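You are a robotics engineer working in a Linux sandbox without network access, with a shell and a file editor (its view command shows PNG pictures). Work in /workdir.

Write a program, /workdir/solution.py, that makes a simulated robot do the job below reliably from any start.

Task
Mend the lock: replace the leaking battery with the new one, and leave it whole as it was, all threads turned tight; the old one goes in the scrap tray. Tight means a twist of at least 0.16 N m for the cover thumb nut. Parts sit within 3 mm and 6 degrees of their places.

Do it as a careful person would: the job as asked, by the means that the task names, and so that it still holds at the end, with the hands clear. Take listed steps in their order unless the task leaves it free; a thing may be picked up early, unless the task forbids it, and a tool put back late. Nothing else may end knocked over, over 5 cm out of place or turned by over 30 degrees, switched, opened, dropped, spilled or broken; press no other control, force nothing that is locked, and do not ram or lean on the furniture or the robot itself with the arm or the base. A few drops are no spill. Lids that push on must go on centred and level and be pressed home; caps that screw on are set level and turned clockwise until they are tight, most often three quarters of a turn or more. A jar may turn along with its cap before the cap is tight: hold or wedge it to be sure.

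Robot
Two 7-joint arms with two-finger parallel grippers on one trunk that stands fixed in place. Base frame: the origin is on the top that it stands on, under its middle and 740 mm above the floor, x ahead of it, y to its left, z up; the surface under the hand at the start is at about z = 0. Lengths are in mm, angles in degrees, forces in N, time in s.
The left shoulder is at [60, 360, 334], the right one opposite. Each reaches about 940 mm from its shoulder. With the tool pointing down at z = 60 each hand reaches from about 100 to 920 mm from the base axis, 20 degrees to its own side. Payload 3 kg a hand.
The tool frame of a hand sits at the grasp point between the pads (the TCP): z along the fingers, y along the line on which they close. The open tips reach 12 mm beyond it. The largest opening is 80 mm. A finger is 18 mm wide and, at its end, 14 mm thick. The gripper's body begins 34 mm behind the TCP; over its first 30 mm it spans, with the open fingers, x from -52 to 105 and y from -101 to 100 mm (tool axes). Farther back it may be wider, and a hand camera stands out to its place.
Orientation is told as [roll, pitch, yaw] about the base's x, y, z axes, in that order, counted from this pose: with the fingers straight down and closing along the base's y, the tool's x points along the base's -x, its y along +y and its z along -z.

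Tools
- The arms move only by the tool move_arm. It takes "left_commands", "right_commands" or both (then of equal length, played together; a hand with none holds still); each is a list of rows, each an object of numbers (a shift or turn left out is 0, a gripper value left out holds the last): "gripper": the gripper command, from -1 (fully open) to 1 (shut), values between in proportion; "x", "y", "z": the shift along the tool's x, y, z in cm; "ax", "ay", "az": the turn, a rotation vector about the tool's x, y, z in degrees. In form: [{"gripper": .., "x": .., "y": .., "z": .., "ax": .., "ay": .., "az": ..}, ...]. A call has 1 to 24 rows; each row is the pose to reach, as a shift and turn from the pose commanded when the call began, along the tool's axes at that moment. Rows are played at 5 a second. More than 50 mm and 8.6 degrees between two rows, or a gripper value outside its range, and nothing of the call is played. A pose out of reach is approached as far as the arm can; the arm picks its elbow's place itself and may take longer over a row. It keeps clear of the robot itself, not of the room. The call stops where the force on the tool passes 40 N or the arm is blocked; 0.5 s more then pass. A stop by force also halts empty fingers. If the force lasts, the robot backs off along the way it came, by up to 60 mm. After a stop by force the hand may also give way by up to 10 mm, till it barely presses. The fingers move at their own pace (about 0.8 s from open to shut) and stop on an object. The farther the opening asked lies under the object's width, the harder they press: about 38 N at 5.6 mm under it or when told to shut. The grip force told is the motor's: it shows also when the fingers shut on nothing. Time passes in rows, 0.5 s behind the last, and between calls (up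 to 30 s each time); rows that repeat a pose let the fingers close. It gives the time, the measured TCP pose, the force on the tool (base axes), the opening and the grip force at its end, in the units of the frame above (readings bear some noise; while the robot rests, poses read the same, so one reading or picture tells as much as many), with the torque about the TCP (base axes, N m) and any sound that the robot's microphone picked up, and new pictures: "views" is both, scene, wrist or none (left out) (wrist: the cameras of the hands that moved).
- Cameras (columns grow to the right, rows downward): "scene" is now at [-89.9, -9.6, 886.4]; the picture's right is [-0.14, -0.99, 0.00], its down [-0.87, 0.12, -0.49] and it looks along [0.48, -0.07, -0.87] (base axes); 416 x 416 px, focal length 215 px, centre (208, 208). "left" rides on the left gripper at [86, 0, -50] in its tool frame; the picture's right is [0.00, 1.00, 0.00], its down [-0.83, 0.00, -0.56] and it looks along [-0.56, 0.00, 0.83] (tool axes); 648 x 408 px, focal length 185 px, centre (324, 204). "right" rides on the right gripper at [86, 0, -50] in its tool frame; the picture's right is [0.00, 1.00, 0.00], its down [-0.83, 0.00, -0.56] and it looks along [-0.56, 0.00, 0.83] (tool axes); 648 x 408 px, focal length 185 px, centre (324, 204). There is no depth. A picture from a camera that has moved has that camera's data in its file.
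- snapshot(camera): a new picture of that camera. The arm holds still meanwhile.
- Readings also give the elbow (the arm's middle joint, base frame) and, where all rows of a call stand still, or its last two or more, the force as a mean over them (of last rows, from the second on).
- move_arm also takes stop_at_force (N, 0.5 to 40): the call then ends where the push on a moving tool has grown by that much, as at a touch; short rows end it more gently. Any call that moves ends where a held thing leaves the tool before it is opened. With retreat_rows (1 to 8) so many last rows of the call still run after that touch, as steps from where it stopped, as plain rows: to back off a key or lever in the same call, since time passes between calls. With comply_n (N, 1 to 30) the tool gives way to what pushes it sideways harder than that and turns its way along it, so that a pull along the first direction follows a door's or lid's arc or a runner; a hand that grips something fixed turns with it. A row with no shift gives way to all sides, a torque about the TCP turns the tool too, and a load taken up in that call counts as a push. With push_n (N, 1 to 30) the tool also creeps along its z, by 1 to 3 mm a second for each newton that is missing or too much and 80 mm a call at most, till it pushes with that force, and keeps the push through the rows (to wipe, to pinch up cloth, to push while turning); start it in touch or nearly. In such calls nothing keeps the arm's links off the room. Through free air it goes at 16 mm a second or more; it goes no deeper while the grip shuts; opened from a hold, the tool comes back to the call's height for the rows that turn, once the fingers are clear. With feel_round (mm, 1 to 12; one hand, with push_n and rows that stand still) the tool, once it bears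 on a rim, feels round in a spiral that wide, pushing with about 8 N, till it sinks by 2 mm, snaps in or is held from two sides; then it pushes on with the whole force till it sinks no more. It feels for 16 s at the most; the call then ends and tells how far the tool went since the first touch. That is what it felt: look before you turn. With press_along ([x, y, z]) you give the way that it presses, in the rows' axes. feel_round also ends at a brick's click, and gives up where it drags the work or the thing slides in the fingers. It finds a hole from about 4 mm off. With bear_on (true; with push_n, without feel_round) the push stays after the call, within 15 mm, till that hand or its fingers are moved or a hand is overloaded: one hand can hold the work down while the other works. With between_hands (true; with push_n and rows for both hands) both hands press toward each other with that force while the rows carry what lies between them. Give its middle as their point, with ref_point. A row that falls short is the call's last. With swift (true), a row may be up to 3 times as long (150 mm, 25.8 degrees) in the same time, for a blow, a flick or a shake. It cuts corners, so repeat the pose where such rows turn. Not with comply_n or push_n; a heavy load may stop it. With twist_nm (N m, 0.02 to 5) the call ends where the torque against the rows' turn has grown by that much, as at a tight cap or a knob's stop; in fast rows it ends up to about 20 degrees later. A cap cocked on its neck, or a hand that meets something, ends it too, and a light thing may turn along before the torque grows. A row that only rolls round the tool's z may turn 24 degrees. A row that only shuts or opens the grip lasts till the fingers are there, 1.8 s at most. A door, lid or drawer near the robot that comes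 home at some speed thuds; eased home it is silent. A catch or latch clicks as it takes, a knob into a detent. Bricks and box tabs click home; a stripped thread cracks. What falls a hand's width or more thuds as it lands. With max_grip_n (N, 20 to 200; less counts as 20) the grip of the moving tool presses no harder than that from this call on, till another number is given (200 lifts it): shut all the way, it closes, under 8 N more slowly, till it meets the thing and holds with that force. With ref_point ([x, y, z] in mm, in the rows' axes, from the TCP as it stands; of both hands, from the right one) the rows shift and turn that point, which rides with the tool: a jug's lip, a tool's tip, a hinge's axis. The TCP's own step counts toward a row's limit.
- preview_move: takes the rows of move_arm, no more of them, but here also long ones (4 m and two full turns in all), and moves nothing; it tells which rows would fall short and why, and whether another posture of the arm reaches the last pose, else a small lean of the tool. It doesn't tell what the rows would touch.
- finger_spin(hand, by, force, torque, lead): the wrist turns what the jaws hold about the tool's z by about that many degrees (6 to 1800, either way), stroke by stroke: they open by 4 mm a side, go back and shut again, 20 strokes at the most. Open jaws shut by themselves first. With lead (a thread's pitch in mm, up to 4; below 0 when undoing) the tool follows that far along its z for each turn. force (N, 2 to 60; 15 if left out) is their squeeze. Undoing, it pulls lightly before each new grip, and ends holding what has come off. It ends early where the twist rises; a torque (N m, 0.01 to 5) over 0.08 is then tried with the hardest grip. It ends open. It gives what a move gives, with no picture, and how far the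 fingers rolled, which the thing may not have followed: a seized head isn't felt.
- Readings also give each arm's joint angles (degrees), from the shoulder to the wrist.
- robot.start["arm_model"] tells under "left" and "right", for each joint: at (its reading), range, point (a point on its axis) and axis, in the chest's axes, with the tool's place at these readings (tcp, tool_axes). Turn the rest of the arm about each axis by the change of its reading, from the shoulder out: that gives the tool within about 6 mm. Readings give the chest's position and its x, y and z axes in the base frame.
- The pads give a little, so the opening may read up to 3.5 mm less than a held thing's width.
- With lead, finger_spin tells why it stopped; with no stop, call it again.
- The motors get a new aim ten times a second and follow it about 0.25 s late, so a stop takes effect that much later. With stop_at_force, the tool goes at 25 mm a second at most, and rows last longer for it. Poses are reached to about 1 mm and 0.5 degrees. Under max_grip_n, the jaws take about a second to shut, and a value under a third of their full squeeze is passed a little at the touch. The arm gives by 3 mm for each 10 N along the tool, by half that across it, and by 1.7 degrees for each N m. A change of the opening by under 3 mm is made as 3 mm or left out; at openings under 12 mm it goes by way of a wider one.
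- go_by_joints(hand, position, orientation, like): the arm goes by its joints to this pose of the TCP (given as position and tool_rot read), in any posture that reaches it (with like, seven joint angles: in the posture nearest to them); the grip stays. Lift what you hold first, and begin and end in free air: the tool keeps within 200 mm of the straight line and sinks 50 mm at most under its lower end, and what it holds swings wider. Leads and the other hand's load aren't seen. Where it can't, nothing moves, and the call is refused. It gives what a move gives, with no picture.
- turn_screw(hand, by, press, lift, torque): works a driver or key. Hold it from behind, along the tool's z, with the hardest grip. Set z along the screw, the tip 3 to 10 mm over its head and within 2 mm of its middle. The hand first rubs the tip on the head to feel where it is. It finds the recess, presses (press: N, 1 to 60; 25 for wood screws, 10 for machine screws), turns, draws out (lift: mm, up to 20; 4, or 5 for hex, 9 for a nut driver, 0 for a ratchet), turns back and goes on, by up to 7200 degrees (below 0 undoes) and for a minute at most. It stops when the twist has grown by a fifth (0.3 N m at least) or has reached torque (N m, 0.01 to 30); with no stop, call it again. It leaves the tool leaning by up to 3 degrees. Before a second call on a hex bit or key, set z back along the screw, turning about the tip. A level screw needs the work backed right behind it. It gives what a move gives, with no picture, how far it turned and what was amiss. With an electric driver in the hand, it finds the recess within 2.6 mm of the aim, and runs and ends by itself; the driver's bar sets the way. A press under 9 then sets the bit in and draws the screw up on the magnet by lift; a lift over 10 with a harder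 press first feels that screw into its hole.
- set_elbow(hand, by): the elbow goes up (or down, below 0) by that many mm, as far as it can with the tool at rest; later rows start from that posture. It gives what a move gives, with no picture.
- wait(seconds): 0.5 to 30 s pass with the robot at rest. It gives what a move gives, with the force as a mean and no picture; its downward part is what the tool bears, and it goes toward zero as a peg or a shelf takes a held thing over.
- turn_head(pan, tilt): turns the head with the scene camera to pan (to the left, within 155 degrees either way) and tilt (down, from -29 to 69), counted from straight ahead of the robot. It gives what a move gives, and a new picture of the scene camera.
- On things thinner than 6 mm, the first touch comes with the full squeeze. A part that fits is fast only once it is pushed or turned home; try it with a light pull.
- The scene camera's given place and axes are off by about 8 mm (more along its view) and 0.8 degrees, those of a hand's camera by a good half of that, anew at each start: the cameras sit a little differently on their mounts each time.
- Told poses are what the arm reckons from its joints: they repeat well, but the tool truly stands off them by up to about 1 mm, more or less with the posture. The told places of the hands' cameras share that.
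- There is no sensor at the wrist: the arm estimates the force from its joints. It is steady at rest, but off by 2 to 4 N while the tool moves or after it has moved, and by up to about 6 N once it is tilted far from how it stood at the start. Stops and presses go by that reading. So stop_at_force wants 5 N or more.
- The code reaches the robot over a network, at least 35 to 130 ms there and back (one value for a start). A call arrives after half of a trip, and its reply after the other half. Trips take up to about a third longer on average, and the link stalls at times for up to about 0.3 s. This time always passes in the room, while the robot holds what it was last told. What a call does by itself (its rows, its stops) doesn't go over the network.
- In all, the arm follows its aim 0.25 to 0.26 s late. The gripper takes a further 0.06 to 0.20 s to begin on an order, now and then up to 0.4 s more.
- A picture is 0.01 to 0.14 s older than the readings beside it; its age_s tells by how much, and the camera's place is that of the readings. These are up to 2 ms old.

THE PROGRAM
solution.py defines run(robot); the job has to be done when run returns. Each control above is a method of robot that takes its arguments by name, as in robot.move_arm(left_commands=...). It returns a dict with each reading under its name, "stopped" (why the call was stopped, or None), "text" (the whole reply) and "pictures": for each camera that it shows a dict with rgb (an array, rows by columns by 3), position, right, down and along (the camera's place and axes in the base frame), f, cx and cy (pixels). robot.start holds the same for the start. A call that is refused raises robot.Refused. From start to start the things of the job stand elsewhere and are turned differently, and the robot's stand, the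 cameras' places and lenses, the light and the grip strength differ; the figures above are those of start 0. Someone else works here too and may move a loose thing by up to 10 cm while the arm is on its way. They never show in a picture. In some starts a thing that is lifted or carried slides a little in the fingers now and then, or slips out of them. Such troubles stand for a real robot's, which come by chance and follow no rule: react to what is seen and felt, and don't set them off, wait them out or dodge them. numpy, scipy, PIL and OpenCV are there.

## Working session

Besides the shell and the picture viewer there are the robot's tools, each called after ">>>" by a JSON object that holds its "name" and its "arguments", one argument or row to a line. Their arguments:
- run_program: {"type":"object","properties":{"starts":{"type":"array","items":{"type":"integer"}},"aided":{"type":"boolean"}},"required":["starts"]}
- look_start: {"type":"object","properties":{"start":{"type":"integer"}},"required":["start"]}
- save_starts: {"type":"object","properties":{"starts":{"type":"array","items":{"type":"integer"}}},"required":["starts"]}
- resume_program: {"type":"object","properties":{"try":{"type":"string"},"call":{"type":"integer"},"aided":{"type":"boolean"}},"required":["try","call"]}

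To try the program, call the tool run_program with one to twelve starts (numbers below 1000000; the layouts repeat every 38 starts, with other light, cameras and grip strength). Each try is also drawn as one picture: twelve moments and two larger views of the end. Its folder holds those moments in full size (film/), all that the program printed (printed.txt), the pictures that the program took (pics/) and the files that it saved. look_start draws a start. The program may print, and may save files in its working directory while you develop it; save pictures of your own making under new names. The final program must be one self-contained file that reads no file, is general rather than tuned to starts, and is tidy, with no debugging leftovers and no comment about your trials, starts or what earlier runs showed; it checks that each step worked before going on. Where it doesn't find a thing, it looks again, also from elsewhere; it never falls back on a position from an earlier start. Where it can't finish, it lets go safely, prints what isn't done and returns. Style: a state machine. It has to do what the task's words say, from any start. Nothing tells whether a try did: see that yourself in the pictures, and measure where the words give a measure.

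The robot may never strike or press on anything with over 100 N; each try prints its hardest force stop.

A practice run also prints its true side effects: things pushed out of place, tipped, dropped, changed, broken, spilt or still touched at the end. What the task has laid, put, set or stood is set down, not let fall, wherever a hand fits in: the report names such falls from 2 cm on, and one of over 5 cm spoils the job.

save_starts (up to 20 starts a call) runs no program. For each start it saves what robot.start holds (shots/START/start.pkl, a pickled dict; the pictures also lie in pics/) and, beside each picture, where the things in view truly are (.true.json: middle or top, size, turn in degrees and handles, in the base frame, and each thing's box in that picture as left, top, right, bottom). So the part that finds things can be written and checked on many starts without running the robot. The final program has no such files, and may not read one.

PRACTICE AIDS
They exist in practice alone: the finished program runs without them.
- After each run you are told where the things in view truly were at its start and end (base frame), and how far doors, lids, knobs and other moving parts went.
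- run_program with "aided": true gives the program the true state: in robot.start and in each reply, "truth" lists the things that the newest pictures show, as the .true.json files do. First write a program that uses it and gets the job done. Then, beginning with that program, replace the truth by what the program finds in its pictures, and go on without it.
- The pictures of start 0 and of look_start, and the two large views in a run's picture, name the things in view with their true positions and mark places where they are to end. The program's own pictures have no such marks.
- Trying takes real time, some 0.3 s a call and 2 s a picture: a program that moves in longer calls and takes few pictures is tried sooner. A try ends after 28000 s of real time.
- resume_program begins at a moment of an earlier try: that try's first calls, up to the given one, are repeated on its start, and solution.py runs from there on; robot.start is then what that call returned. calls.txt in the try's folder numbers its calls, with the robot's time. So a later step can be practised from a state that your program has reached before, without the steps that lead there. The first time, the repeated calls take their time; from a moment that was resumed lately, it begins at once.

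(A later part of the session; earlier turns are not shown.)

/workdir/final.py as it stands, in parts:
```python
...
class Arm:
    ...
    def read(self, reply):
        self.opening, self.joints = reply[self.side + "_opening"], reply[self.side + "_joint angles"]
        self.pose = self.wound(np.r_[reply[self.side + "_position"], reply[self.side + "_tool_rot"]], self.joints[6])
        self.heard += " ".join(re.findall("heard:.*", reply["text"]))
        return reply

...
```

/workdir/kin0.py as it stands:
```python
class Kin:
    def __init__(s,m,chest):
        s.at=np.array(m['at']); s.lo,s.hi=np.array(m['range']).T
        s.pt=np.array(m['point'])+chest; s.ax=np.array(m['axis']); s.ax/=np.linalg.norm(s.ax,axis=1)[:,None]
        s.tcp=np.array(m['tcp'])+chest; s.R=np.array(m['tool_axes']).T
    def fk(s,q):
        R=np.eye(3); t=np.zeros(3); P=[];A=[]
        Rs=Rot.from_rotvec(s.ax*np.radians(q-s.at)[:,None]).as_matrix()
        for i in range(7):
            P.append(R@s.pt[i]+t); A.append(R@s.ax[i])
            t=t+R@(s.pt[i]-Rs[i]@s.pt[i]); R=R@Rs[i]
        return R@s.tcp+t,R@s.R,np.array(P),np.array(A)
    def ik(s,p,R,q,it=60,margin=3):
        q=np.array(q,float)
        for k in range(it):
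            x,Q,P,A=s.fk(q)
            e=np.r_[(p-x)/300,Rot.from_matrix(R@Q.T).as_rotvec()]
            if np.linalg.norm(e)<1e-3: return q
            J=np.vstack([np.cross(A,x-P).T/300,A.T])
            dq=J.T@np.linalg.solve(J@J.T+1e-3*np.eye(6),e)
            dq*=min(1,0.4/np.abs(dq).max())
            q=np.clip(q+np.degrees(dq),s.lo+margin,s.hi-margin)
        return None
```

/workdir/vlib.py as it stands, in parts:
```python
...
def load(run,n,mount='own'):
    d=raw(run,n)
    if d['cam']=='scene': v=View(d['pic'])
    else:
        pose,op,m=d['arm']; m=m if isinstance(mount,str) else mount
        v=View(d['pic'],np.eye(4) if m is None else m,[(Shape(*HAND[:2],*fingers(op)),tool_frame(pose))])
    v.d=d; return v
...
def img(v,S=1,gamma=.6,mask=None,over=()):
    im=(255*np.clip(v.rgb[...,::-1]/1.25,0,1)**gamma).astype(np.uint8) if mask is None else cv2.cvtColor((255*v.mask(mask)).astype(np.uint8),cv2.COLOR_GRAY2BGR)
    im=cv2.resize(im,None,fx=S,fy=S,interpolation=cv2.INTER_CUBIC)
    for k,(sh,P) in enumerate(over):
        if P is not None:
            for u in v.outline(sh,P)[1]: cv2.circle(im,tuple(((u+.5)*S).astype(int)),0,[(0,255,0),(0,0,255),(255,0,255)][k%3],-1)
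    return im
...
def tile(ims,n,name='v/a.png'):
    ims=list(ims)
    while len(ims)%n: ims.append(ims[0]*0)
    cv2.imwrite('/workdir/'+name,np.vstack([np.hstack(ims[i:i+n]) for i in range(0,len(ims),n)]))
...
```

```bash
cd /workdir && cat mk.sh lg.sh src/x_log.py ed.py vlib.py; cat t.py; ls runs | tail -12; ls runs/021_start30 | head -30
```

```text
#!/bin/bash
cd /workdir; cat src/[a-f]_*.py > final.py
if [ "$1" = final ]; then cp final.py solution.py; else cat final.py src/x_log.py $1 > solution.py; fi
python3 -m pyflakes final.py 2>/dev/null; python3 -c "import solution"; wc -l final.py
#!/bin/bash
# usage: lg.sh run from to  : compact log
awk -v a=${2:-0} -v b=${3:-99999} '$1>=a && $1<=b' runs/$1/log.txt | grep -v -E '   goal|heard: pop|GRASP|LIFT|RELEASE' | sed -E 's/ +/ /g; s/ tilt 0$//; s/ 0\.0 y/ y/g; s/ t0\.0//; s/ moved//; s/\(the readings.*//' | cut -c1-${W:-130}


# ---- development only
import pickle as _pk, time as _tm, traceback as _tb, os as _os
_TN = {'lever':'door lever','thumb turn':'thumb turn','cover':'lock cover','clamp':'battery clamp','old battery':'leaking battery','new battery':'new battery','near nut':'cover thumb nut','far nut':'cover thumb nut','lock':'door lock','scrap tray':'scrap tray','leaflet':'leaflet'}
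class _Spy:
    def __init__(s, robot):
        s.r, s.start, s.Refused, s.t, s.truth, s.n, s.pics, s.job = robot, robot.start, robot.Refused, 0, None, 0, 0, None
        s.log = open('log.txt', 'w'); s.full = open('full.txt', 'w')
    def say(s, *a): print('%6.1f #%d' % (s.t, s.n), *a, file=s.log, flush=True)
    def __getattr__(s, name):
        def call(**kw):
            s.n += 1
            r = getattr(s.r, name)(**kw); s.t = r.get('t', s.t)
            text = ' | '.join(l for l in r['text'].split('\n') if not l.startswith(('left_', 'right_', 'chest', 'head', 't:', 'stops so far')) and 'joints allow' not in l)
            side = s.job.arm.side if s.job and s.job.arm else 'left'
            rows = kw.get(side + '_commands')
            print(s.n, s.t, name, {k: v for k, v in kw.items() if 'commands' not in k}, len(rows or ()), [r.get(side + '_' + k) for k in ('position', 'tool_rot', 'contact_force', 'opening', 'grasp_force', 'joint angles')], text[:330], file=s.full, flush=True)
            if name != 'preview_move' and ('heard' in text or 'out of reach' in text or (r.get('stopped') and 'as was asked' not in text and 'sank' not in text)): s.say('   !', name, text[:200])
            if r.get('pictures'):
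                s.truth = r.get('truth'); s.pics += 1
                cam, p = list(r['pictures'].items())[0]; j = s.job
                _pk.dump(dict(pic={k: v for k, v in p.items() if k != 'rgb'}, png=cv2.imencode('.png', p['rgb'])[1], cam=cam, truth=s.truth, arm=j.arm and (j.arm.pose, j.arm.opening, j.arm.mount), held=j.held, part=j.part and j.part.name,
                              things={t.name: (t.place, t.pose) for t in (j.room.lock, j.room.tray, j.room.leaflet, *j.room.parts)}), open('p%03d.pkl' % s.pics, 'wb'))
            return r
        return call
    def err(s, name, pose):
        ts = [t for t in s.truth or () if t['name'] == _TN[name]]
        if not ts or pose is None: return ''
        t = min(ts, key=lambda t: np.linalg.norm(np.array(t['centre'][:2]) - pose[:2, 3]))
        T = flat(*t['centre'][:2], t['foot_top_z'][0], t['yaw']) @ flat(0, -51.7 * (name == 'lever')); d = inverse(T) @ pose
        return 'ERR %.1f %.1f %.1f y%.1f tilt %s' % (*d[:3, 3], wrap(heading(d), 45 if 'nut' in name else 180 if name in ('scrap tray', 'clamp', 'thumb turn', 'old battery') else 360), t['tilt'])
def _p(F): return 'None' if F is None else '(%.1f %.1f %.1f y%.1f t%.1f)' % (*F[:3, 3], heading(F), tilt(F))
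def run(robot):
    spy = _Spy(robot); job = spy.job = Job(spy); room = job.room
    def hook(owner, name, after=None, before=None):
        f = getattr(owner, name)
        def g(*a, **k):
            if before: before(*a, **k)
            t0 = _tm.process_time(); r = f(*a, **k)
            if after: after(r, _tm.process_time() - t0, *a, **k)
            return r
        setattr(owner, name, g)
    def state(name):
        f = getattr(job, name)
        def g():
            if name not in ('plan',): spy.say(name.upper(), (job.sought if name == 'find' else job.part).name if job.part else '', job.arm.side[0] if job.arm else '')
            try: return f()
            except (Trouble, spy.Refused) as e: spy.say('   TROUBLE', e); raise
        setattr(job, name, g)
    for st in State:
        if st is not State.DONE: state(st.name.lower())
    hook(room, 'survey', lambda r, dt, v: spy.say('   survey', *[f'{t.name} {_p(t.pose)} {spy.err(t.name, t.pose)};' for t in (room.lock, room.leaflet, room.tray, room.new)], '%.1fs' % dt))
    hook(room, 'calibrate', lambda r, dt, v, *a: spy.say('   calib p%d' % spy.pics, len(v), _p(r[0]), spy.err('lock', r[0]), 'mount', None if r[1] is None else np.round(r[1][:3, 3], 1), '%.1fs' % dt))
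    hook(room, 'recognise', lambda r, dt, t, v, *a: spy.say('   recog p%d' % spy.pics, len(v), t.name, _p(r), r is not None and round(room.rate(t, v, r), 2), '%.1fs' % dt))
    hook(room, 'settle', lambda r, dt, t, *a: spy.say('   settle', t.name, t.place, spy.err(t.name, t.pose)))
    hook(room, 'refit', lambda r, dt, t, *a: spy.say('   refit p%d' % spy.pics, t.name, '%.2f' % r[0], 'moved', _p(inverse(room.pose(t)) @ r[1]), spy.err(t.name, r[1])))
    hook(job, 'see_held', lambda r, dt, v: spy.say('   held p%d %.2f' % (spy.pics, r[0]), 'd %.1f %.1f a%.1f' % tuple(r[1][[0, 2, 4]]), 'op', job.arm.opening, spy.err(job.part.name, tool_frame(job.arm.pose) @ job.held)))
    hook(job, 'choose_grip', lambda r, dt: None if job.square else spy.say('   grip', np.round(tool_pose(job.grip), 1)))
    hook(job, 'approach', lambda r, dt, *a: spy.say('   goal', np.round(r, 1).tolist()))
    for arm in job.arms:
        hook(arm, 'touch', lambda r, dt, g, *a, arm=arm, **k: r and spy.say('   touch z%.1f' % arm.pose[2]))
        hook(arm, 'feel', lambda r, dt, w, arm=arm: spy.say('   FEEL', np.round(arm.pose[:3], 1).tolist()))
        hook(arm, 'roll_range', lambda r, dt: spy.say('   range %.0f' % (r[1] - r[0])))
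    try:
        if 'RESUME' in globals(): RESUME(job)
        job.run()
    except Exception: spy.say(_tb.format_exc()); raise
    finally: print('t', spy.t, 'calls', spy.n, 'pics', spy.pics)
def edit(p,*pairs):
    s=open(p).read()
    for a,b in pairs:
        assert s.count(a)==1,(p,a,s.count(a))
        s=s.replace(a,b)
    open(p,'w').write(s)
def between(p,a,b,new):
    s=open(p).read(); i=s.index(a); j=s.index(b,i) if b else len(s); open(p,'w').write(s[:i]+new+s[j:])
A,B,C,D,E,F,X=['/workdir/src/'+n+'.py' for n in ('a_geometry','b_things','c_vision','d_arm','e_room','f_job','x_log')]
exec(open('/workdir/final.py').read())
import pickle,glob,time,os
TN={'lever':'door lever','thumb turn':'thumb turn','cover':'lock cover','clamp':'battery clamp','old battery':'leaking battery','new battery':'new battery','near nut':'cover thumb nut','far nut':'cover thumb nut','lock':'door lock','scrap tray':'scrap tray','leaflet':'leaflet'}
def raw(run,n):
    d=pickle.load(open(f'/workdir/runs/{run}/p{n:03d}.pkl','rb')); d['pic']['rgb']=cv2.imdecode(d['png'],1); return d
def load(run,n,mount='own'):
    d=raw(run,n)
    if d['cam']=='scene': v=View(d['pic'])
    else:
        pose,op,m=d['arm']; m=m if isinstance(mount,str) else mount
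        v=View(d['pic'],np.eye(4) if m is None else m,[(Shape(*HAND[:2],*fingers(op)),tool_frame(pose))])
    v.d=d; return v
def mkroom(v):
    r=Room(); r.by={t.name:t for t in (r.lock,r.tray,r.leaflet,*r.parts)}
    for k,(pl,po) in v.d['things'].items(): r.by[k].place,r.by[k].pose=pl,po
    return r
def truth(v,name,near=None):
    ts=[t for t in v.d['truth'] or () if t['name']==TN[name]]
    if not ts: return None
    t=ts[0] if near is None else min(ts,key=lambda t:np.linalg.norm(np.array(t['centre'][:2])-near[:2,3]))
    return flat(*t['centre'][:2],t['foot_top_z'][0],t['yaw'])@flat(0,-51.7*(name=='lever'))
def err(T,P,period=360):
    if T is None or P is None: return 'None'
    d=inverse(T)@P; return '%.1f %.1f %.1f y%.1f t%.0f'%(*d[:3,3],wrap(heading(d),period),tilt(d))
def img(v,S=1,gamma=.6,mask=None,over=()):
    im=(255*np.clip(v.rgb[...,::-1]/1.25,0,1)**gamma).astype(np.uint8) if mask is None else cv2.cvtColor((255*v.mask(mask)).astype(np.uint8),cv2.COLOR_GRAY2BGR)
    im=cv2.resize(im,None,fx=S,fy=S,interpolation=cv2.INTER_CUBIC)
    for k,(sh,P) in enumerate(over):
        if P is not None:
            for u in v.outline(sh,P)[1]: cv2.circle(im,tuple(((u+.5)*S).astype(int)),0,[(0,255,0),(0,0,255),(255,0,255)][k%3],-1)
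    return im
def crop(v,im,point,w,h,S=1):
    c=((v.project(np.asarray(point,float))+.5)*S).astype(int); c=np.clip(c,0,v.size*S).astype(int)
    return cv2.copyMakeBorder(im,h,h,w,w,0)[c[1]+h-h//2:c[1]+2*h-h//2,c[0]+w-w//2:c[0]+2*w-w//2].copy()
def tile(ims,n,name='v/a.png'):
    ims=list(ims)
    while len(ims)%n: ims.append(ims[0]*0)
    cv2.imwrite('/workdir/'+name,np.vstack([np.hstack(ims[i:i+n]) for i in range(0,len(ims),n)]))
def pf(F): return 'None' if F is None else '(%.1f %.1f %.1f y%.1f t%.1f)'%(*F[:3,3],heading(F),tilt(F))
exec(open('final.py').read())
import json,pickle,time,sys
exec(open('src/x_layouts.py').read())
class Fake:
    start=pickle.load(open('shots/0/start.pkl','rb'))
def one(s):
    j=Job(Fake); room=j.room
    l=[t for c in ('scene','left','right') for t in json.load(open(f'shots/{s}/pics/000_{c}.true.json'))['things'] if t['name']=='leaflet'][0]
    room.leaflet.pose=flat(l['centre'][0]-15,l['centre'][1],0,l['yaw'])
    for th,(x,y,a) in zip((room.lock,room.new,room.tray),LAY[s]): th.pose=flat(x,y,8*(th is room.new),a); th.place='table'
    room.new.place='loose'; room.shunned=[(BOARD,room.new.pose)]
    out=[]; t0=time.time()
    for k in range(24):
        j.part,j.target=room.next_move(); p=j.part
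        if p is None: break
        j.taker=min(j.arms,key=j.cost_to_put); j.arm=min(j.arms,key=j.cost_to_pick); g=j.grips(j.arm)[0]
        tag=p.name.split()[-1][:3]+(':'+j.arm.side[0]+j.taker.side[0] if 'right' in (j.arm.side,j.taker.side) else '')
        note=(' c%.0f'%g.cost if g.cost>19 else '')+(' l%.0f'%g.tool[4] if g.tool[4]>1 else '')
        p.pose=room.pose(p); p.place='hand'; j.held=g.held
        if p is room.old or room.old.place=='lock':
            gr=np.maximum(room.heights(room.solids(),0),room.pillars)[30:170,40:265]
            im=cv2.resize(cv2.applyColorMap(np.clip(np.sqrt(gr)*20,0,255).astype(np.uint8),cv2.COLORMAP_TURBO)[::-1,::-1],None,fx=1.6,fy=1.6); cv2.putText(im,str(s),(2,12),0,.4,(255,255,255))
        if j.target=='table' or not g.square or j.arm is not j.taker:
            for taker in (j.taker,j.arm):
                grip=p.grip if j.suits(taker,p.grip) else flat(yaw=180)@p.grip
                sp=room.spots(p,(j.arm,inverse(j.held)),(taker,grip))
                if sp: break
                j.counts['put',p,taker]+=1; note+=' NOSPOT'
            if not sp: out.append(tag+note+' FAIL'); break
            e=max(j.arm.effort(sp[0]@inverse(j.held),np.zeros(3)),taker.effort(sp[0]@grip,np.zeros(3)))
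            note+=(' e%.0f'%e if e>60 else '')+(' relay' if j.target!='table' else ''); p.pose=sp[0]; p.place='table'
        else:
            p.place=j.target; p.fast=True
            if j.target=='tray': p.pose=room.tray.pose
        if note or ':' in tag: out.append(tag+note)
    return '%d: '%s+', '.join(out),im
from multiprocessing import Pool
res=Pool(2).map(one,[int(a) for a in sys.argv[1:]] or range(38),1)
for l,_ in res: print(l)
ims=[im for _,im in res][:6]
while len(ims)%3: ims.append(ims[0]*0)
cv2.imwrite('v/a.png',np.vstack([np.hstack(ims[i:i+3]) for i in range(0,len(ims),3)]))
019_start31
019_start36
019_start7
020_start36
021_start13
021_start14
021_start19
021_start22
021_start24
021_start30
021_start7
021_start9
calls.txt
film
film.png
full.txt
log.txt
p001.pkl
p002.pkl
p003.pkl
p004.pkl
p005.pkl
p006.pkl
p007.pkl
p008.pkl
p009.pkl
p010.pkl
p011.pkl
p012.pkl
p013.pkl
p014.pkl
p015.pkl
p016.pkl
p017.pkl
p018.pkl
p019.pkl
p020.pkl
p021.pkl
p022.pkl
p023.pkl
p024.pkl
p025.pkl
```

```bash
cd /workdir && grep -n "" runs/021_start30/log.txt | grep -i -n "STATE\|stopped\|force" | head -120 | cut -c1-220
```

```text
106:106: 465.2 #274    ! move_arm stopped in row 13 (left hand): the force on the tool passed its limit at 44 N (the readings are from after the stop); the commanded pose is now the measured one
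107:107: 465.2 #274    TROUBLE the left arm stopped: stopped in row 13 (left hand): the force on the tool passed its limit at 44 N (the readings are from after the stop); the commanded pose is now the measured one
110:110: 468.1 #277    ! move_arm stopped in row 4 (left hand): the force on the tool passed its limit at 44 N (the readings are from after the stop); the commanded pose is now the measured one
111:111: 468.1 #277    TROUBLE the left arm stopped: stopped in row 4 (left hand): the force on the tool passed its limit at 44 N (the readings are from after the stop); the commanded pose is now the measured one
114:114: 471.1 #280    ! move_arm stopped in row 4 (left hand): the force on the tool passed its limit at 45 N (the readings are from after the stop); the commanded pose is now the measured one
115:115: 471.1 #280    TROUBLE the left arm stopped: stopped in row 4 (left hand): the force on the tool passed its limit at 45 N (the readings are from after the stop); the commanded pose is now the measured one
118:118: 474.3 #283    ! move_arm stopped in row 4 (left hand): the force on the tool passed its limit at 41 N (the readings are from after the stop); the commanded pose is now the measured one
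119:119: 474.3 #283    TROUBLE the left arm stopped: stopped in row 4 (left hand): the force on the tool passed its limit at 41 N (the readings are from after the stop); the commanded pose is now the measured one
122:122: 477.4 #286    ! move_arm stopped in row 3 (left hand): the force on the tool passed its limit at 46 N (the readings are from after the stop); the commanded pose is now the measured one
123:123: 477.4 #286    TROUBLE the left arm stopped: stopped in row 3 (left hand): the force on the tool passed its limit at 46 N (the readings are from after the stop); the commanded pose is now the measured one
126:126: 480.4 #289    ! move_arm stopped in row 3 (left hand): the force on the tool passed its limit at 42 N (the readings are from after the stop); the commanded pose is now the measured one
127:127: 480.4 #289    TROUBLE the left arm stopped: stopped in row 3 (left hand): the force on the tool passed its limit at 42 N (the readings are from after the stop); the commanded pose is now the measured one
130:130: 483.4 #292    ! move_arm stopped in row 3 (left hand): the force on the tool passed its limit at 48 N (the readings are from after the stop); the commanded pose is now the measured one
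131:131: 483.4 #292    TROUBLE the left arm stopped: stopped in row 3 (left hand): the force on the tool passed its limit at 48 N (the readings are from after the stop); the commanded pose is now the measured one
134:134: 486.3 #295    ! move_arm stopped in row 3 (left hand): the force on the tool passed its limit at 47 N (the readings are from after the stop); the commanded pose is now the measured one
135:135: 486.3 #295    TROUBLE the left arm stopped: stopped in row 3 (left hand): the force on the tool passed its limit at 47 N (the readings are from after the stop); the commanded pose is now the measured one
```

```bash
cd /workdir && ./lg.sh 021_start30 400 560 | head -70; sed -n 268,280p runs/021_start30/full.txt | cut -c1-420
```

```text
 400.2 #224 held p34 0.81 d -0.0 0.3 a-0.0 op 24.1 ERR -0.1 0.1 0.4 y-2.1
 401.5 #225 LAY near nut l
 411.1 #232 held p35 0.83 d 0.0 0.0 a-0.0 op 24.1 ERR 0.1 -0.3 0.8 y-2.3
 414.2 #234 touch z14.4
 416.7 #237 refit p36 near nut 1.00 (0.4 0.8 y0.0) ERR -0.4 0.1 y-2.3
 416.7 #237 REACH cover l
 423.1 #243 refit p37 lock 0.91 (-0.8 -0.8 y0.1) ERR -0.7 -0.1 y-0.1
 423.1 #243 refit p37 cover 0.99 (-0.2 0.0 y0.0) ERR -0.8 -0.1 -0.0 y-0.0
 429.1 #247 held p38 1.00 d 0.5 -0.3 a-0.1 op 58.0 ERR -0.2 0.2 0.1 y0.2
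 431.2 #248 LAY cover l
 438.6 #254 held p39 1.00 d 0.5 0.2 a-0.1 op 58.0 ERR 0.3 0.6 1.7 y1.0
 442.7 #256 touch z30.5
 445.2 #259 refit p40 cover 0.99 (-0.2 0.7 y-0.0) ERR -0.3 0.3 y-0.0
 445.2 #259 REACH clamp l
 450.8 #265 refit p41 lock 0.96 (-0.2 0.2 y-0.0) ERR -0.8 0.1 y-0.1
 450.8 #265 refit p41 clamp 1.00 (0.6 -0.1 y0.1) ERR -0.7 0.4 -0.0 y-0.0
 456.5 #269 held p42 0.93 d -0.0 -0.5 a-0.0 op 49.3 ERR -1.6 0.3 0.1 y-0.1
 457.9 #270 LAY clamp l
 465.2 #274 ! move_arm stopped in row 13 (left hand): the force on the tool passed its limit at 44 N 
 465.2 #274 TROUBLE the left arm stopped: stopped in row 13 (left hand): the force on the tool passed its limit at 44 N 
 465.2 #274 RECOVER clamp l
 466.3 #275 LAY clamp l
 468.1 #277 ! move_arm stopped in row 4 (left hand): the force on the tool passed its limit at 44 N 
 468.1 #277 TROUBLE the left arm stopped: stopped in row 4 (left hand): the force on the tool passed its limit at 44 N 
 468.1 #277 RECOVER clamp l
 469.1 #278 LAY clamp l
 471.1 #280 ! move_arm stopped in row 4 (left hand): the force on the tool passed its limit at 45 N 
 471.1 #280 TROUBLE the left arm stopped: stopped in row 4 (left hand): the force on the tool passed its limit at 45 N 
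 471.1 #280 RECOVER clamp l
 472.1 #281 LAY clamp l
 474.3 #283 ! move_arm stopped in row 4 (left hand): the force on the tool passed its limit at 41 N 
 474.3 #283 TROUBLE the left arm stopped: stopped in row 4 (left hand): the force on the tool passed its limit at 41 N 
 474.3 #283 RECOVER clamp l
 475.4 #284 LAY clamp l
 477.4 #286 ! move_arm stopped in row 3 (left hand): the force on the tool passed its limit at 46 N 
 477.4 #286 TROUBLE the left arm stopped: stopped in row 3 (left hand): the force on the tool passed its limit at 46 N 
 477.4 #286 RECOVER clamp l
 478.4 #287 LAY clamp l
 480.4 #289 ! move_arm stopped in row 3 (left hand): the force on the tool passed its limit at 42 N 
 480.4 #289 TROUBLE the left arm stopped: stopped in row 3 (left hand): the force on the tool passed its limit at 42 N 
 480.4 #289 RECOVER clamp l
 481.4 #290 LAY clamp l
 483.4 #292 ! move_arm stopped in row 3 (left hand): the force on the tool passed its limit at 48 N 
 483.4 #292 TROUBLE the left arm stopped: stopped in row 3 (left hand): the force on the tool passed its limit at 48 N 
 483.4 #292 RECOVER clamp l
 484.4 #293 LAY clamp l
 486.3 #295 ! move_arm stopped in row 3 (left hand): the force on the tool passed its limit at 47 N 
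 486.3 #295 TROUBLE the left arm stopped: stopped in row 3 (left hand): the force on the tool passed its limit at 47 N 
 486.3 #295 RECOVER clamp l
 487.4 #296 LAY clamp l
 490.1 #300 held p43 0.99 d -0.0 -4.2 a0.0 op 49.3 ERR -1.8 0.2 -3.2 y0.8 tilt 1
 494.2 #303 touch z12.4
 496.8 #306 refit p44 clamp 1.00 (1.8 0.9 y1.5) ERR 0.8 0.4 y0.2
 496.8 #306 FIND lock l
 509.0 #316 recog p47 3 lock (261.9 -100.2 y-91.0) 0.95 4.8s
 509.0 #316 settle lock table ERR -0.8 -0.1 y0.0
 509.0 #316 REACH old battery l
 518.4 #319 refit p48 lock 0.92 (-0.2 0.4 y-0.1) ERR -1.1 0.3 y-0.1
 518.4 #319 refit p48 old battery 0.71 (0.5 -0.1 y-0.1) ERR -0.6 0.0 -0.0 y-0.2
 523.9 #323 held p49 0.77 d -2.1 -0.3 a-0.1 op 29.4 ERR -0.7 -0.4 y-0.2
 525.7 #324 DISCARD old battery l
 529.6 #328 refit p50 scrap tray 0.93 (0.0 -0.4 y-0.1) ERR -0.4 1.2 y0.3
 529.6 #328 held p50 0.02 d 0.2 0.5 a-0.4 op 29.4 ERR 1.3 -0.2 0.5 y0.5
 534.7 #330 touch z19.9
 538.1 #333 refit p51 scrap tray 0.97 (-0.1 0.1 y0.0) ERR -0.2 1.0 y0.3
 538.1 #333 refit p51 old battery 0.53 (-1.5 0.4 y0.1) ERR -0.4 0.3 0.2 y0.6
 538.1 #333 REACH new battery l
 541.1 #337 refit p52 new battery 0.99 (0.3 -1.0 y0.6) ERR 0.0 -0.1 y0.7
 546.2 #341 held p53 0.97 d -1.1 0.4 a-0.4 op 29.4 ERR -0.5 0.4 y0.8
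 547.8 #342 SEAT new battery l
268 456.5 move_arm {'max_grip_n': 200} 1 [[262.4, -77.5, 71.3], [-0.2, 0.2, -91.1], [-0.5, -0.6, 1.7], 49.3, 33.9, [47.5, 19.5, 15.6, 139.9, -13.5, 22.2, -16.2]] 
269 456.5 snapshot {'camera': 'left'} 0 [None, None, None, None, None, None] taken
270 457.9 move_arm {} 3 [[262.7, -77.1, 90.7], [-0.1, 0.1, -91.0], [0.2, -0.4, 0.7], 49.3, 33.5, [46.3, 16.4, 17.2, 140.5, -11.5, 24.4, -17.7]] 
271 457.9 preview_move {} 8 [None, None, None, None, None, None] every row is in reach
272 457.9 preview_move {} 20 [None, None, None, None, None, None] every row is in reach
273 462.1 move_arm {} 14 [[455.9, 129.9, 46.5], [0.0, 0.0, -44.7], [-0.4, -0.6, 1.0], 49.3, 33.9, [27.0, 20.4, 2.6, 144.0, -3.4, 15.6, -12.0]] 
274 465.2 move_arm {} 14 [[498.4, 397.7, 54.2], [0.0, -0.6, 2.5], [1.0, 0.1, 1.8], 49.3, 34.1, [5.3, 17.6, -8.2, 147.9, 10.2, 14.3, -9.9]] stopped in row 13 (left hand): the force on the tool passed its limit at 44 N (the readings are from after the stop); the commanded pose is now the measured one
275 466.3 wait {'seconds': 0.5} 0 [[498.4, 397.8, 54.1], [-0.1, -0.6, 2.5], [-1.1, -0.3, 4.7], 49.3, 33.8, [5.1, 17.6, -8.1, 147.9, 10.4, 14.3, -10.1]] 
276 466.3 preview_move {} 8 [None, None, None, None, None, None] every row is in reach
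277 468.1 move_arm {} 5 [[501.4, 394.7, 54.0], [1.0, -1.3, 8.7], [-0.1, 0.0, 5.2], 49.3, 33.8, [9.3, 18.1, -11.3, 147.8, 10.0, 13.5, -2.4]] stopped in row 4 (left hand): the force on the tool passed its limit at 44 N (the readings are from after the stop); the commanded pose is now the measured one
278 469.1 wait {'seconds': 0.5} 0 [[501.4, 394.6, 54.0], [1.0, -1.4, 8.7], [-0.9, -0.2, 5.6], 49.3, 33.8, [9.3, 18.1, -11.2, 147.8, 10.0, 13.4, -2.4]] 
279 469.1 preview_move {} 8 [None, None, None, None, None, None] every row is in reach
280 471.1 move_arm {} 4 [[498.8, 407.8, 52.5], [0.0, -1.7, 8.3], [-1.5, -0.9, 0.9], 49.3, 33.7, [5.2, 18.1, -9.0, 148.2, 12.0, 12.5, -6.7]] stopped in row 4 (left hand): the force on the tool passed its limit at 45 N (the readings are from after the stop); the commanded pose is now the measured one
```

View /workdir/runs/021_start30/film.png

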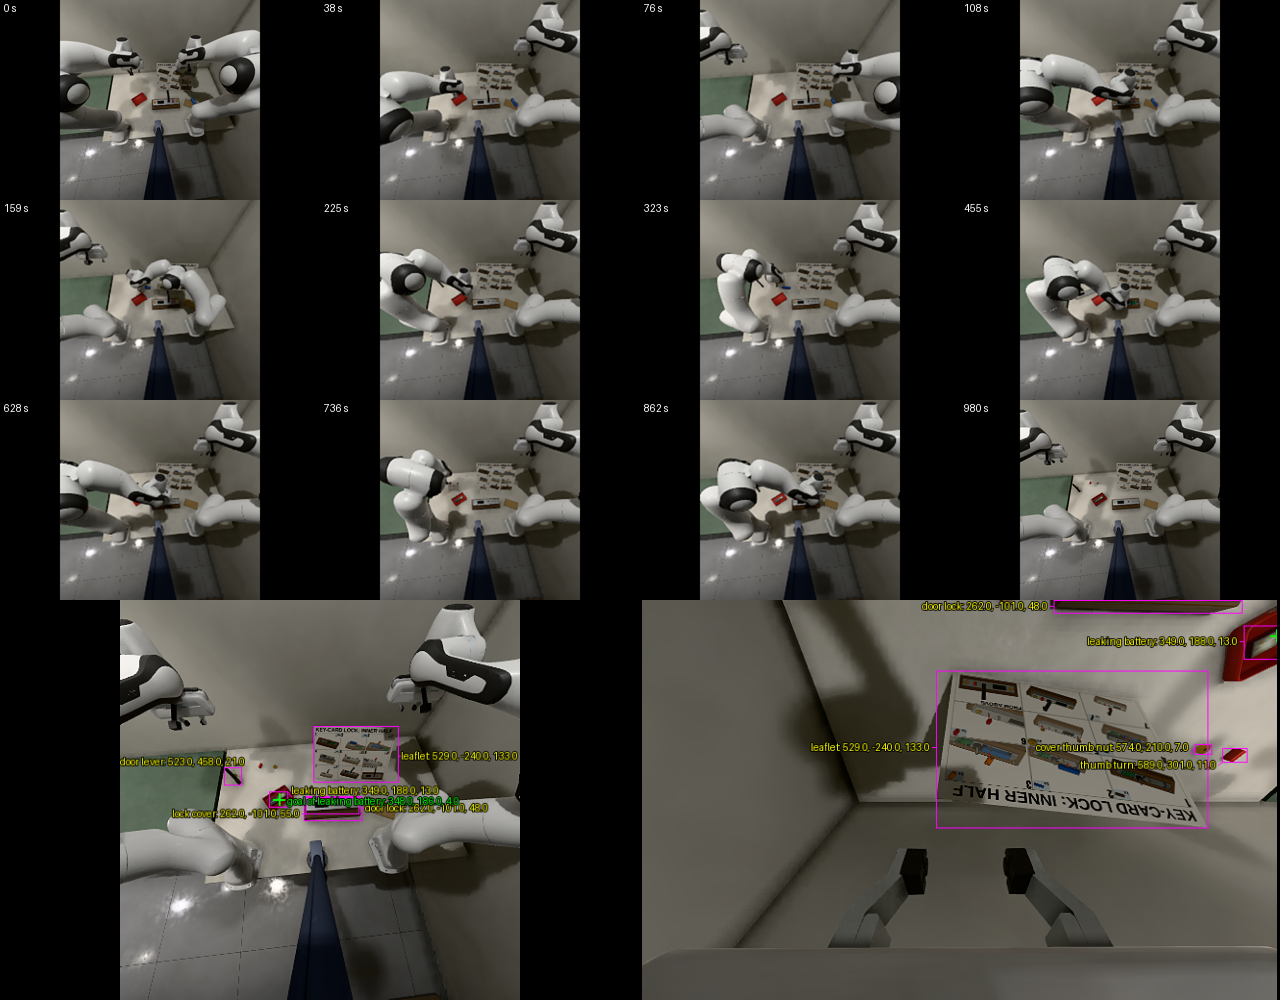

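```bash
cd /workdir && cat > /tmp/a.py <<'E'
exec(open('/workdir/vlib.py').read())
ims=[]
for n in (1,43,44):
    v=load('021_start30',n); im=img(v,1.5 if n==1 else 1); ims.append(cv2.resize(im,(648,408)) if n>1 else cv2.copyMakeBorder(im[0:408],0,0,0,24,0))
    print(n,v.d['arm'] and v.d['arm'][0], [ (t['name'],t['centre'],t.get('size')) for t in v.d['truth'] or ()])
tile(ims,2)
E
python3 /tmp/a.py; ls shots | wc -l; ls shots/30 shots/30/pics
```

```text
38
shots/30:
pics
start.pkl

shots/30/pics:
000_left.json
000_left.png
000_left.true.json
000_right.json
000_right.png
000_right.true.json
000_scene.json
000_scene.png
000_scene.true.jsonTraceback (most recent call last):
  File "/tmp/a.py", line 5, in <module>
    print(n,v.d['arm'] and v.d['arm'][0], [ (t['name'],t['centre'],t.get('size')) for t in v.d['truth'] or ()])
                                                       ~^^^^^^^^^^
KeyError: 'centre'
```

View /workdir/v/a.png

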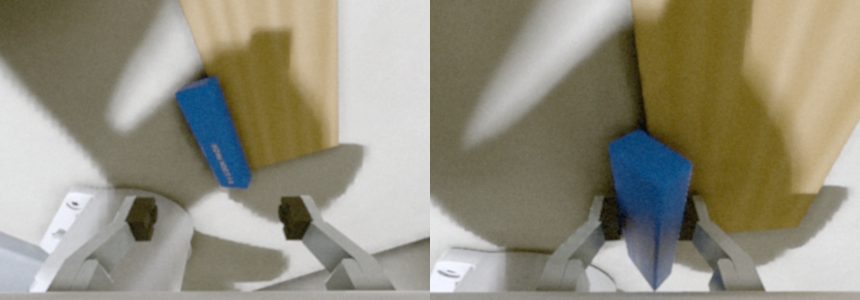

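```bash
cd /workdir && cat > /tmp/a.py <<'E'
exec(open('/workdir/vlib.py').read())
ims=[]
for n in (1,43,44):
    v=load('021_start30',n); im=img(v,1.5 if n==1 else 1); ims.append(cv2.resize(im,(648,408)) if n>1 else cv2.copyMakeBorder(im[0:408],0,0,0,24,0))
    print(n,v.d['arm'] and v.d['arm'][0], [t for t in v.d['truth'] or () if 'centre' not in t])
f=cv2.imread('/workdir/runs/021_start30/film/'+sorted(os.listdir('/workdir/runs/021_start30/film'))[11]); print(f.shape)
ims.append(cv2.resize(f,(648,648))[100:508])
tile(ims,2)
E
python3 /tmp/a.py; ls runs/021_start30/film
```

```text
1 None [{'name': 'lock scrap', 'top': [348.0, 186.0, 4.0], 'size': [144.0, 94.0], 'yaw': -58.0}]
43 [5.153e+02 3.454e+02 3.500e+01 0.000e+00 1.000e-01 2.680e+01] [{'name': 'lock scrap', 'top': [348.0, 186.0, 4.0], 'size': [144.0, 94.0], 'yaw': -58.0}]
44 [514.3 345.3  81.9   0.    0.   27.2] [{'name': 'lock scrap', 'top': [348.0, 186.0, 4.0], 'size': [144.0, 94.0], 'yaw': -58.0}]
(400, 640, 3)
00_0s.png
01_38s.png
02_76s.png
03_108s.png
04_159s.png
05_225s.png
06_323s.png
07_455s.png
08_628s.png
09_736s.png
10_862s.png
11_980s.png
```

View /workdir/v/a.png

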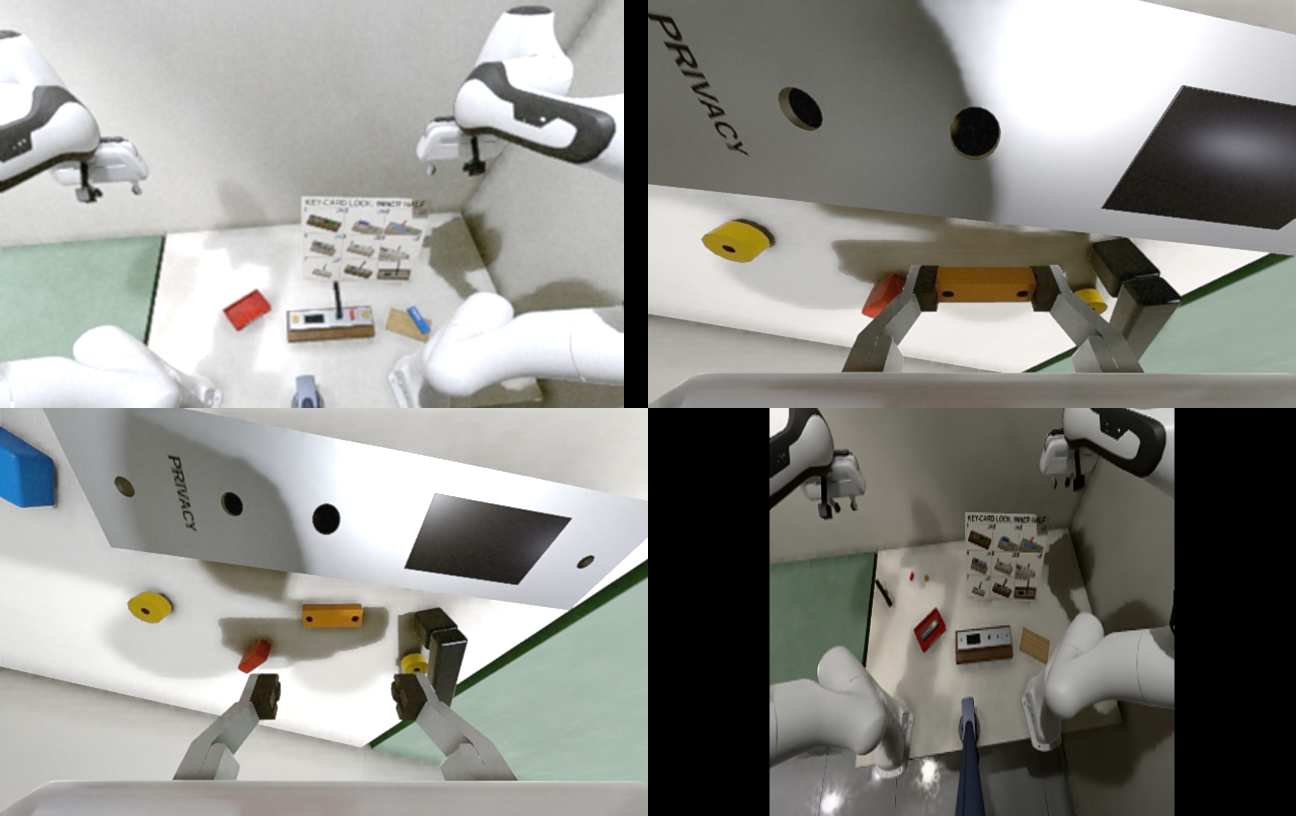

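```bash
cd /workdir && sed -n 273,303p runs/021_start30/full.txt | grep -v preview | cut -c1-175; head -c 600 runs/021_start30/calls.txt; grep -E "^ *(274|277|280) " runs/021_start30/calls.txt | cut -c1-1500; cat jl.py
```

```text
273 462.1 move_arm {} 14 [[455.9, 129.9, 46.5], [0.0, 0.0, -44.7], [-0.4, -0.6, 1.0], 49.3, 33.9, [27.0, 20.4, 2.6, 144.0, -3.4, 15.6, -12.0]] 
274 465.2 move_arm {} 14 [[498.4, 397.7, 54.2], [0.0, -0.6, 2.5], [1.0, 0.1, 1.8], 49.3, 34.1, [5.3, 17.6, -8.2, 147.9, 10.2, 14.3, -9.9]] stopped in row 13 (left hand): the f
275 466.3 wait {'seconds': 0.5} 0 [[498.4, 397.8, 54.1], [-0.1, -0.6, 2.5], [-1.1, -0.3, 4.7], 49.3, 33.8, [5.1, 17.6, -8.1, 147.9, 10.4, 14.3, -10.1]] 
277 468.1 move_arm {} 5 [[501.4, 394.7, 54.0], [1.0, -1.3, 8.7], [-0.1, 0.0, 5.2], 49.3, 33.8, [9.3, 18.1, -11.3, 147.8, 10.0, 13.5, -2.4]] stopped in row 4 (left hand): the f
278 469.1 wait {'seconds': 0.5} 0 [[501.4, 394.6, 54.0], [1.0, -1.4, 8.7], [-0.9, -0.2, 5.6], 49.3, 33.8, [9.3, 18.1, -11.2, 147.8, 10.0, 13.4, -2.4]] 
280 471.1 move_arm {} 4 [[498.8, 407.8, 52.5], [0.0, -1.7, 8.3], [-1.5, -0.9, 0.9], 49.3, 33.7, [5.2, 18.1, -9.0, 148.2, 12.0, 12.5, -6.7]] stopped in row 4 (left hand): the f
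281 472.1 wait {'seconds': 0.5} 0 [[499.2, 408.6, 52.4], [-0.1, -1.8, 8.3], [-0.4, -0.5, 0.8], 49.3, 33.8, [4.8, 18.1, -8.6, 148.1, 12.4, 12.4, -7.1]] 
283 474.3 move_arm {} 4 [[495.2, 427.5, 52.9], [-0.8, -1.5, 8.0], [-1.4, 0.4, 2.0], 49.3, 34.1, [0.7, 17.8, -7.2, 148.1, 13.5, 12.9, -11.3]] stopped in row 4 (left hand): the 
284 475.4 wait {'seconds': 0.5} 0 [[495.4, 427.8, 52.4], [-0.9, -1.7, 8.0], [-1.4, -0.4, 5.2], 49.3, 33.7, [0.4, 18.0, -7.0, 148.1, 13.7, 12.6, -11.5]] 
286 477.4 move_arm {} 3 [[491.3, 431.9, 52.1], [-0.9, -1.5, 7.5], [-0.7, -0.9, 4.3], 49.3, 34.2, [-0.4, 17.7, -6.8, 148.7, 13.5, 12.6, -12.5]] stopped in row 3 (left hand): th
287 478.4 wait {'seconds': 0.5} 0 [[491.6, 432.2, 52.1], [-0.9, -1.5, 7.5], [-1.4, -1.1, 6.5], 49.3, 33.9, [-0.6, 17.7, -6.7, 148.6, 13.6, 12.6, -12.7]] 
289 480.4 move_arm {} 3 [[490.5, 432.3, 52.2], [-0.4, -1.1, 7.3], [-2.4, -1.6, 9.3], 49.3, 33.8, [0.5, 17.7, -7.8, 148.6, 12.3, 13.1, -11.6]] stopped in row 3 (left hand): the
290 481.4 wait {'seconds': 0.5} 0 [[490.6, 432.4, 52.2], [-0.4, -1.1, 7.3], [-0.9, -1.2, 8.0], 49.3, 34.2, [0.5, 17.7, -7.8, 148.6, 12.4, 13.0, -11.7]] 
292 483.4 move_arm {} 3 [[488.2, 434.4, 52.0], [-0.1, -0.9, 7.2], [-2.4, -2.0, 9.6], 49.3, 33.8, [0.9, 17.6, -8.5, 148.9, 11.7, 13.1, -11.3]] stopped in row 3 (left hand): the
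293 484.4 wait {'seconds': 0.5} 0 [[488.3, 434.5, 52.0], [-0.1, -1.0, 7.2], [-1.4, -2.0, 8.3], 49.3, 34.2, [0.9, 17.6, -8.5, 148.9, 11.7, 13.0, -11.3]] 
295 486.3 move_arm {} 3 [[488.3, 434.4, 52.0], [0.1, -0.7, 7.0], [-1.7, -0.4, 5.0], 49.3, 34.4, [1.3, 17.6, -8.9, 148.8, 11.1, 13.4, -11.0]] stopped in row 3 (left hand): the 
296 487.4 wait {'seconds': 0.5} 0 [[488.4, 434.5, 51.9], [0.2, -0.9, 7.0], [-1.4, -0.2, 6.7], 49.3, 33.7, [1.4, 17.6, -8.9, 148.8, 11.1, 13.1, -10.9]] 
299 490.1 move_arm {} 7 [[515.3, 345.4, 35.0], [0.0, 0.1, 26.8], [0.0, 0.2, 0.5], 49.3, 33.9, [14.2, 22.7, -9.6, 143.5, 15.0, 14.6, 17.6]] 
300 490.1 snapshot {'camera': 'left'} 0 [None, None, None, None, None, None] taken
301 491.1 move_arm {} 1 [[515.2, 345.2, 31.0], [0.0, 0.1, 26.8], [-0.4, -0.2, 1.7], 49.3, 33.6, [13.8, 23.4, -9.1, 143.4, 15.4, 14.1, 17.3]] 
302 493.2 move_arm {'stop_at_force': 8} 9 [[515.3, 345.1, 12.4], [0.0, 0.0, 26.7], [-0.8, -0.7, 2.0], 49.3, 34.3, [12.4, 26.7, -7.4, 142.3, 16.6, 11.7, 16.3]] stopped in row 8
303 494.2 move_arm {'stop_at_force': 8} 4 [[515.3, 345.1, 12.4], [0.0, 0.0, 26.7], [-0.3, 0.1, 2.3], 49.3, 34.5, [12.3, 26.7, -7.3, 142.3, 16.6, 11.6, 16.3]] stopped in row 2 
1 1.9 s move_arm
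2 4.6 s go_by_joints
3 6.3 s move_arm
4 8.6 s go_by_joints
5 9.7 s turn_head
6 13.2 s go_by_joints
7 13.3 s preview_move
8 13.4 s preview_move
9 17.4 s move_arm
10 18.4 s wait
11 19.2 s move_arm
12 19.3 s snapshot
13 19.4 s preview_move
14 23.4 s move_arm
15 23.4 s snapshot
16 23.5 s preview_move
17 27.1 s move_arm
18 27.1 s snapshot
19 31.6 s preview_move
20 31.7 s preview_move
21 34.5 s move_arm
22 34.5 s snapshot
23 34.7 s preview_move
24 38.0 s move_arm
25 38.1 s snapshot
26 38.2 s preview_move
27 41.9 s move_arm
28 42.1 s snapshot
29 45.2 s preview_move
30 48.9 s move_arm274 465.2 s move_arm
277 468.1 s move_arm
280 471.1 s move_arm
import re,ast,glob,numpy as np
def calls(run):
    out=[]
    for l in open(f'/workdir/runs/{run}/full.txt'):
        m=re.match(r'(\d+) (\S+) (\w+) (\{.*\}) (\d+) (\[\[.*\]\]) ?(.*)',l)
        if m:
            v=ast.literal_eval(m[6])
            if v[0]: out.append(dict(n=int(m[1]),t=float(m[2]),name=m[3],kw=m[4],pos=np.array(v[0]),rot=np.array(v[1]),f=v[2],op=v[3],g=v[4],j=np.array(v[5]),text=m[7]))
    return out
from scipy.spatial.transform import Rotation as Rot
import pickle
exec(open('/workdir/kin0.py').read())
_s=pickle.load(open('/workdir/shots/0/start.pkl','rb'))
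K={k:Kin(_s['arm_model'][k],np.array(_s['chest position'])) for k in ('left','right')}
def side(x): return min(K,key=lambda k:np.linalg.norm(K[k].fk(x['j'])[0]-x['pos']))
def elbow(x): return K[side(x)].fk(x['j'])[2][3]
def show(x): return '%d t%.0f %s %s p%s y%.0f j%s el%s %s'%(x['n'],x['t'],x['name'][:6],side(x)[0],x['pos'].astype(int).tolist(),x['rot'][2],x['j'].astype(int).tolist(),elbow(x).astype(int).tolist(),x['text'][:60])
```

```bash
cd /workdir && for r in runs/019_* runs/020_* runs/021_*; do grep -H "passed its limit" $r/full.txt | sed -E 's/\(the readings.*//; s/runs.//; s/.full.txt//; s/the force on the tool passed its limit//' | cut -c1-260; done | grep -v start30
```

```text
019_start14:204 368.2 move_arm {'stop_at_force': 8} 9 [[169.9, 24.8, 16.1], [-0.1, 0.0, -27.4], [-1.1, 0.3, 6.5], 49.0, 42.4, [-50.7, -29.0, 139.1, 152.8, 77.4, 19.1, -11.9]] stopped in row 8 (left hand):  at 40 N 
019_start31:385 653.6 move_arm {'stop_at_force': 8.0} 7 [[300.9, -194.1, 93.2], [0.0, 0.1, -96.6], [-0.7, 1.8, 1.4], 23.8, 31.1, [-71.2, -40.4, 136.1, 112.8, 40.7, 43.5, -56.0]] stopped in row 7 (left hand):  at 40 N 
021_start13:96 148.1 move_arm {} 10 [[309.5, -7.2, 104.3], [0.8, 14.5, 157.8], [7.7, 1.7, -0.3], 79.7, 0.0, [35.2, 9.5, 14.5, 151.1, -52.6, 10.4, -101.8]] stopped in row 6 (left hand):  at 44 N 
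021_start13:425 680.9 move_arm {'stop_at_force': 8.0} 7 [[118.2, 24.6, 93.1], [-0.1, 0.1, -135.2], [-1.2, 1.8, 1.3], 24.0, 35.3, [57.4, -1.1, 23.2, 166.5, 1.6, 14.6, -56.2]] stopped in row 7 (left hand):  at 40 N 
021_start19:141 229.6 move_arm {} 11 [[184.7, -234.5, 89.3], [-0.2, 0.0, -176.1], [-2.3, 1.5, 0.1], 22.6, 37.1, [37.1, 40.9, 42.8, 111.9, -40.4, 43.5, -72.2]] stopped in row 1 (left hand):  at 40 N 
021_start7:391 723.0 move_arm {} 23 [[191.8, 7.8, 89.4], [-0.1, 0.0, 164.6], [-1.7, 1.4, 0.5], 22.5, 29.2, [-1.2, 11.2, 63.3, 158.6, -32.2, 19.2, -103.1]] stopped in row 11 (left hand):  at 40 N 
021_start7:439 842.6 move_arm {'stop_at_force': 8.0} 7 [[191.5, 8.1, 93.2], [0.3, 0.2, -100.3], [-0.9, -0.1, 0.5], 22.8, 28.5, [-43.0, -7.9, 118.0, 159.6, 22.0, 18.0, -46.2]] stopped in row 7 (left hand):  at 40 N 
021_start9:260 456.4 move_arm {'stop_at_force': 8} 11 [[396.0, 329.9, 30.4], [-0.2, 0.0, -66.6], [-2.4, -2.2, -3.6], 57.9, 34.1, [-0.8, 14.5, 2.1, 164.0, -14.3, 1.7, -51.2]] stopped in row 10 (left hand):  at 40 N 
021_start9:622 1016.5 move_arm {'stop_at_force': 8.0} 10 [[553.4, 314.0, 12.3], [0.0, 1.7, -51.5], [-2.5, -1.0, 0.6], 49.0, 0.2, [16.4, 30.0, -8.8, 134.4, 11.0, 17.4, -53.4]] stopped in row 10 (left hand):  at 40 N 
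021_start9:732 1186.2 move_arm {'stop_at_force': 8.0} 10 [[541.0, 314.2, 12.4], [0.0, -0.9, -55.4], [-2.0, -1.8, 0.9], 79.6, 0.0, [36.6, 32.5, -24.6, 134.9, 44.3, 19.6, -82.4]] stopped in row 10 (left hand):  at 40 N 
021_start9:767 1238.2 move_arm {'stop_at_force': 8.0} 10 [[542.6, 313.3, 14.3], [0.0, 12.7, -54.5], [-1.4, -0.5, 1.2], 79.6, 0.0, [55.8, 41.8, -42.6, 129.6, 36.6, 33.9, -69.1]] stopped in row 10 (left hand):  at 40 N grep: runs/020_start36/full.txt: No such file or directory
```

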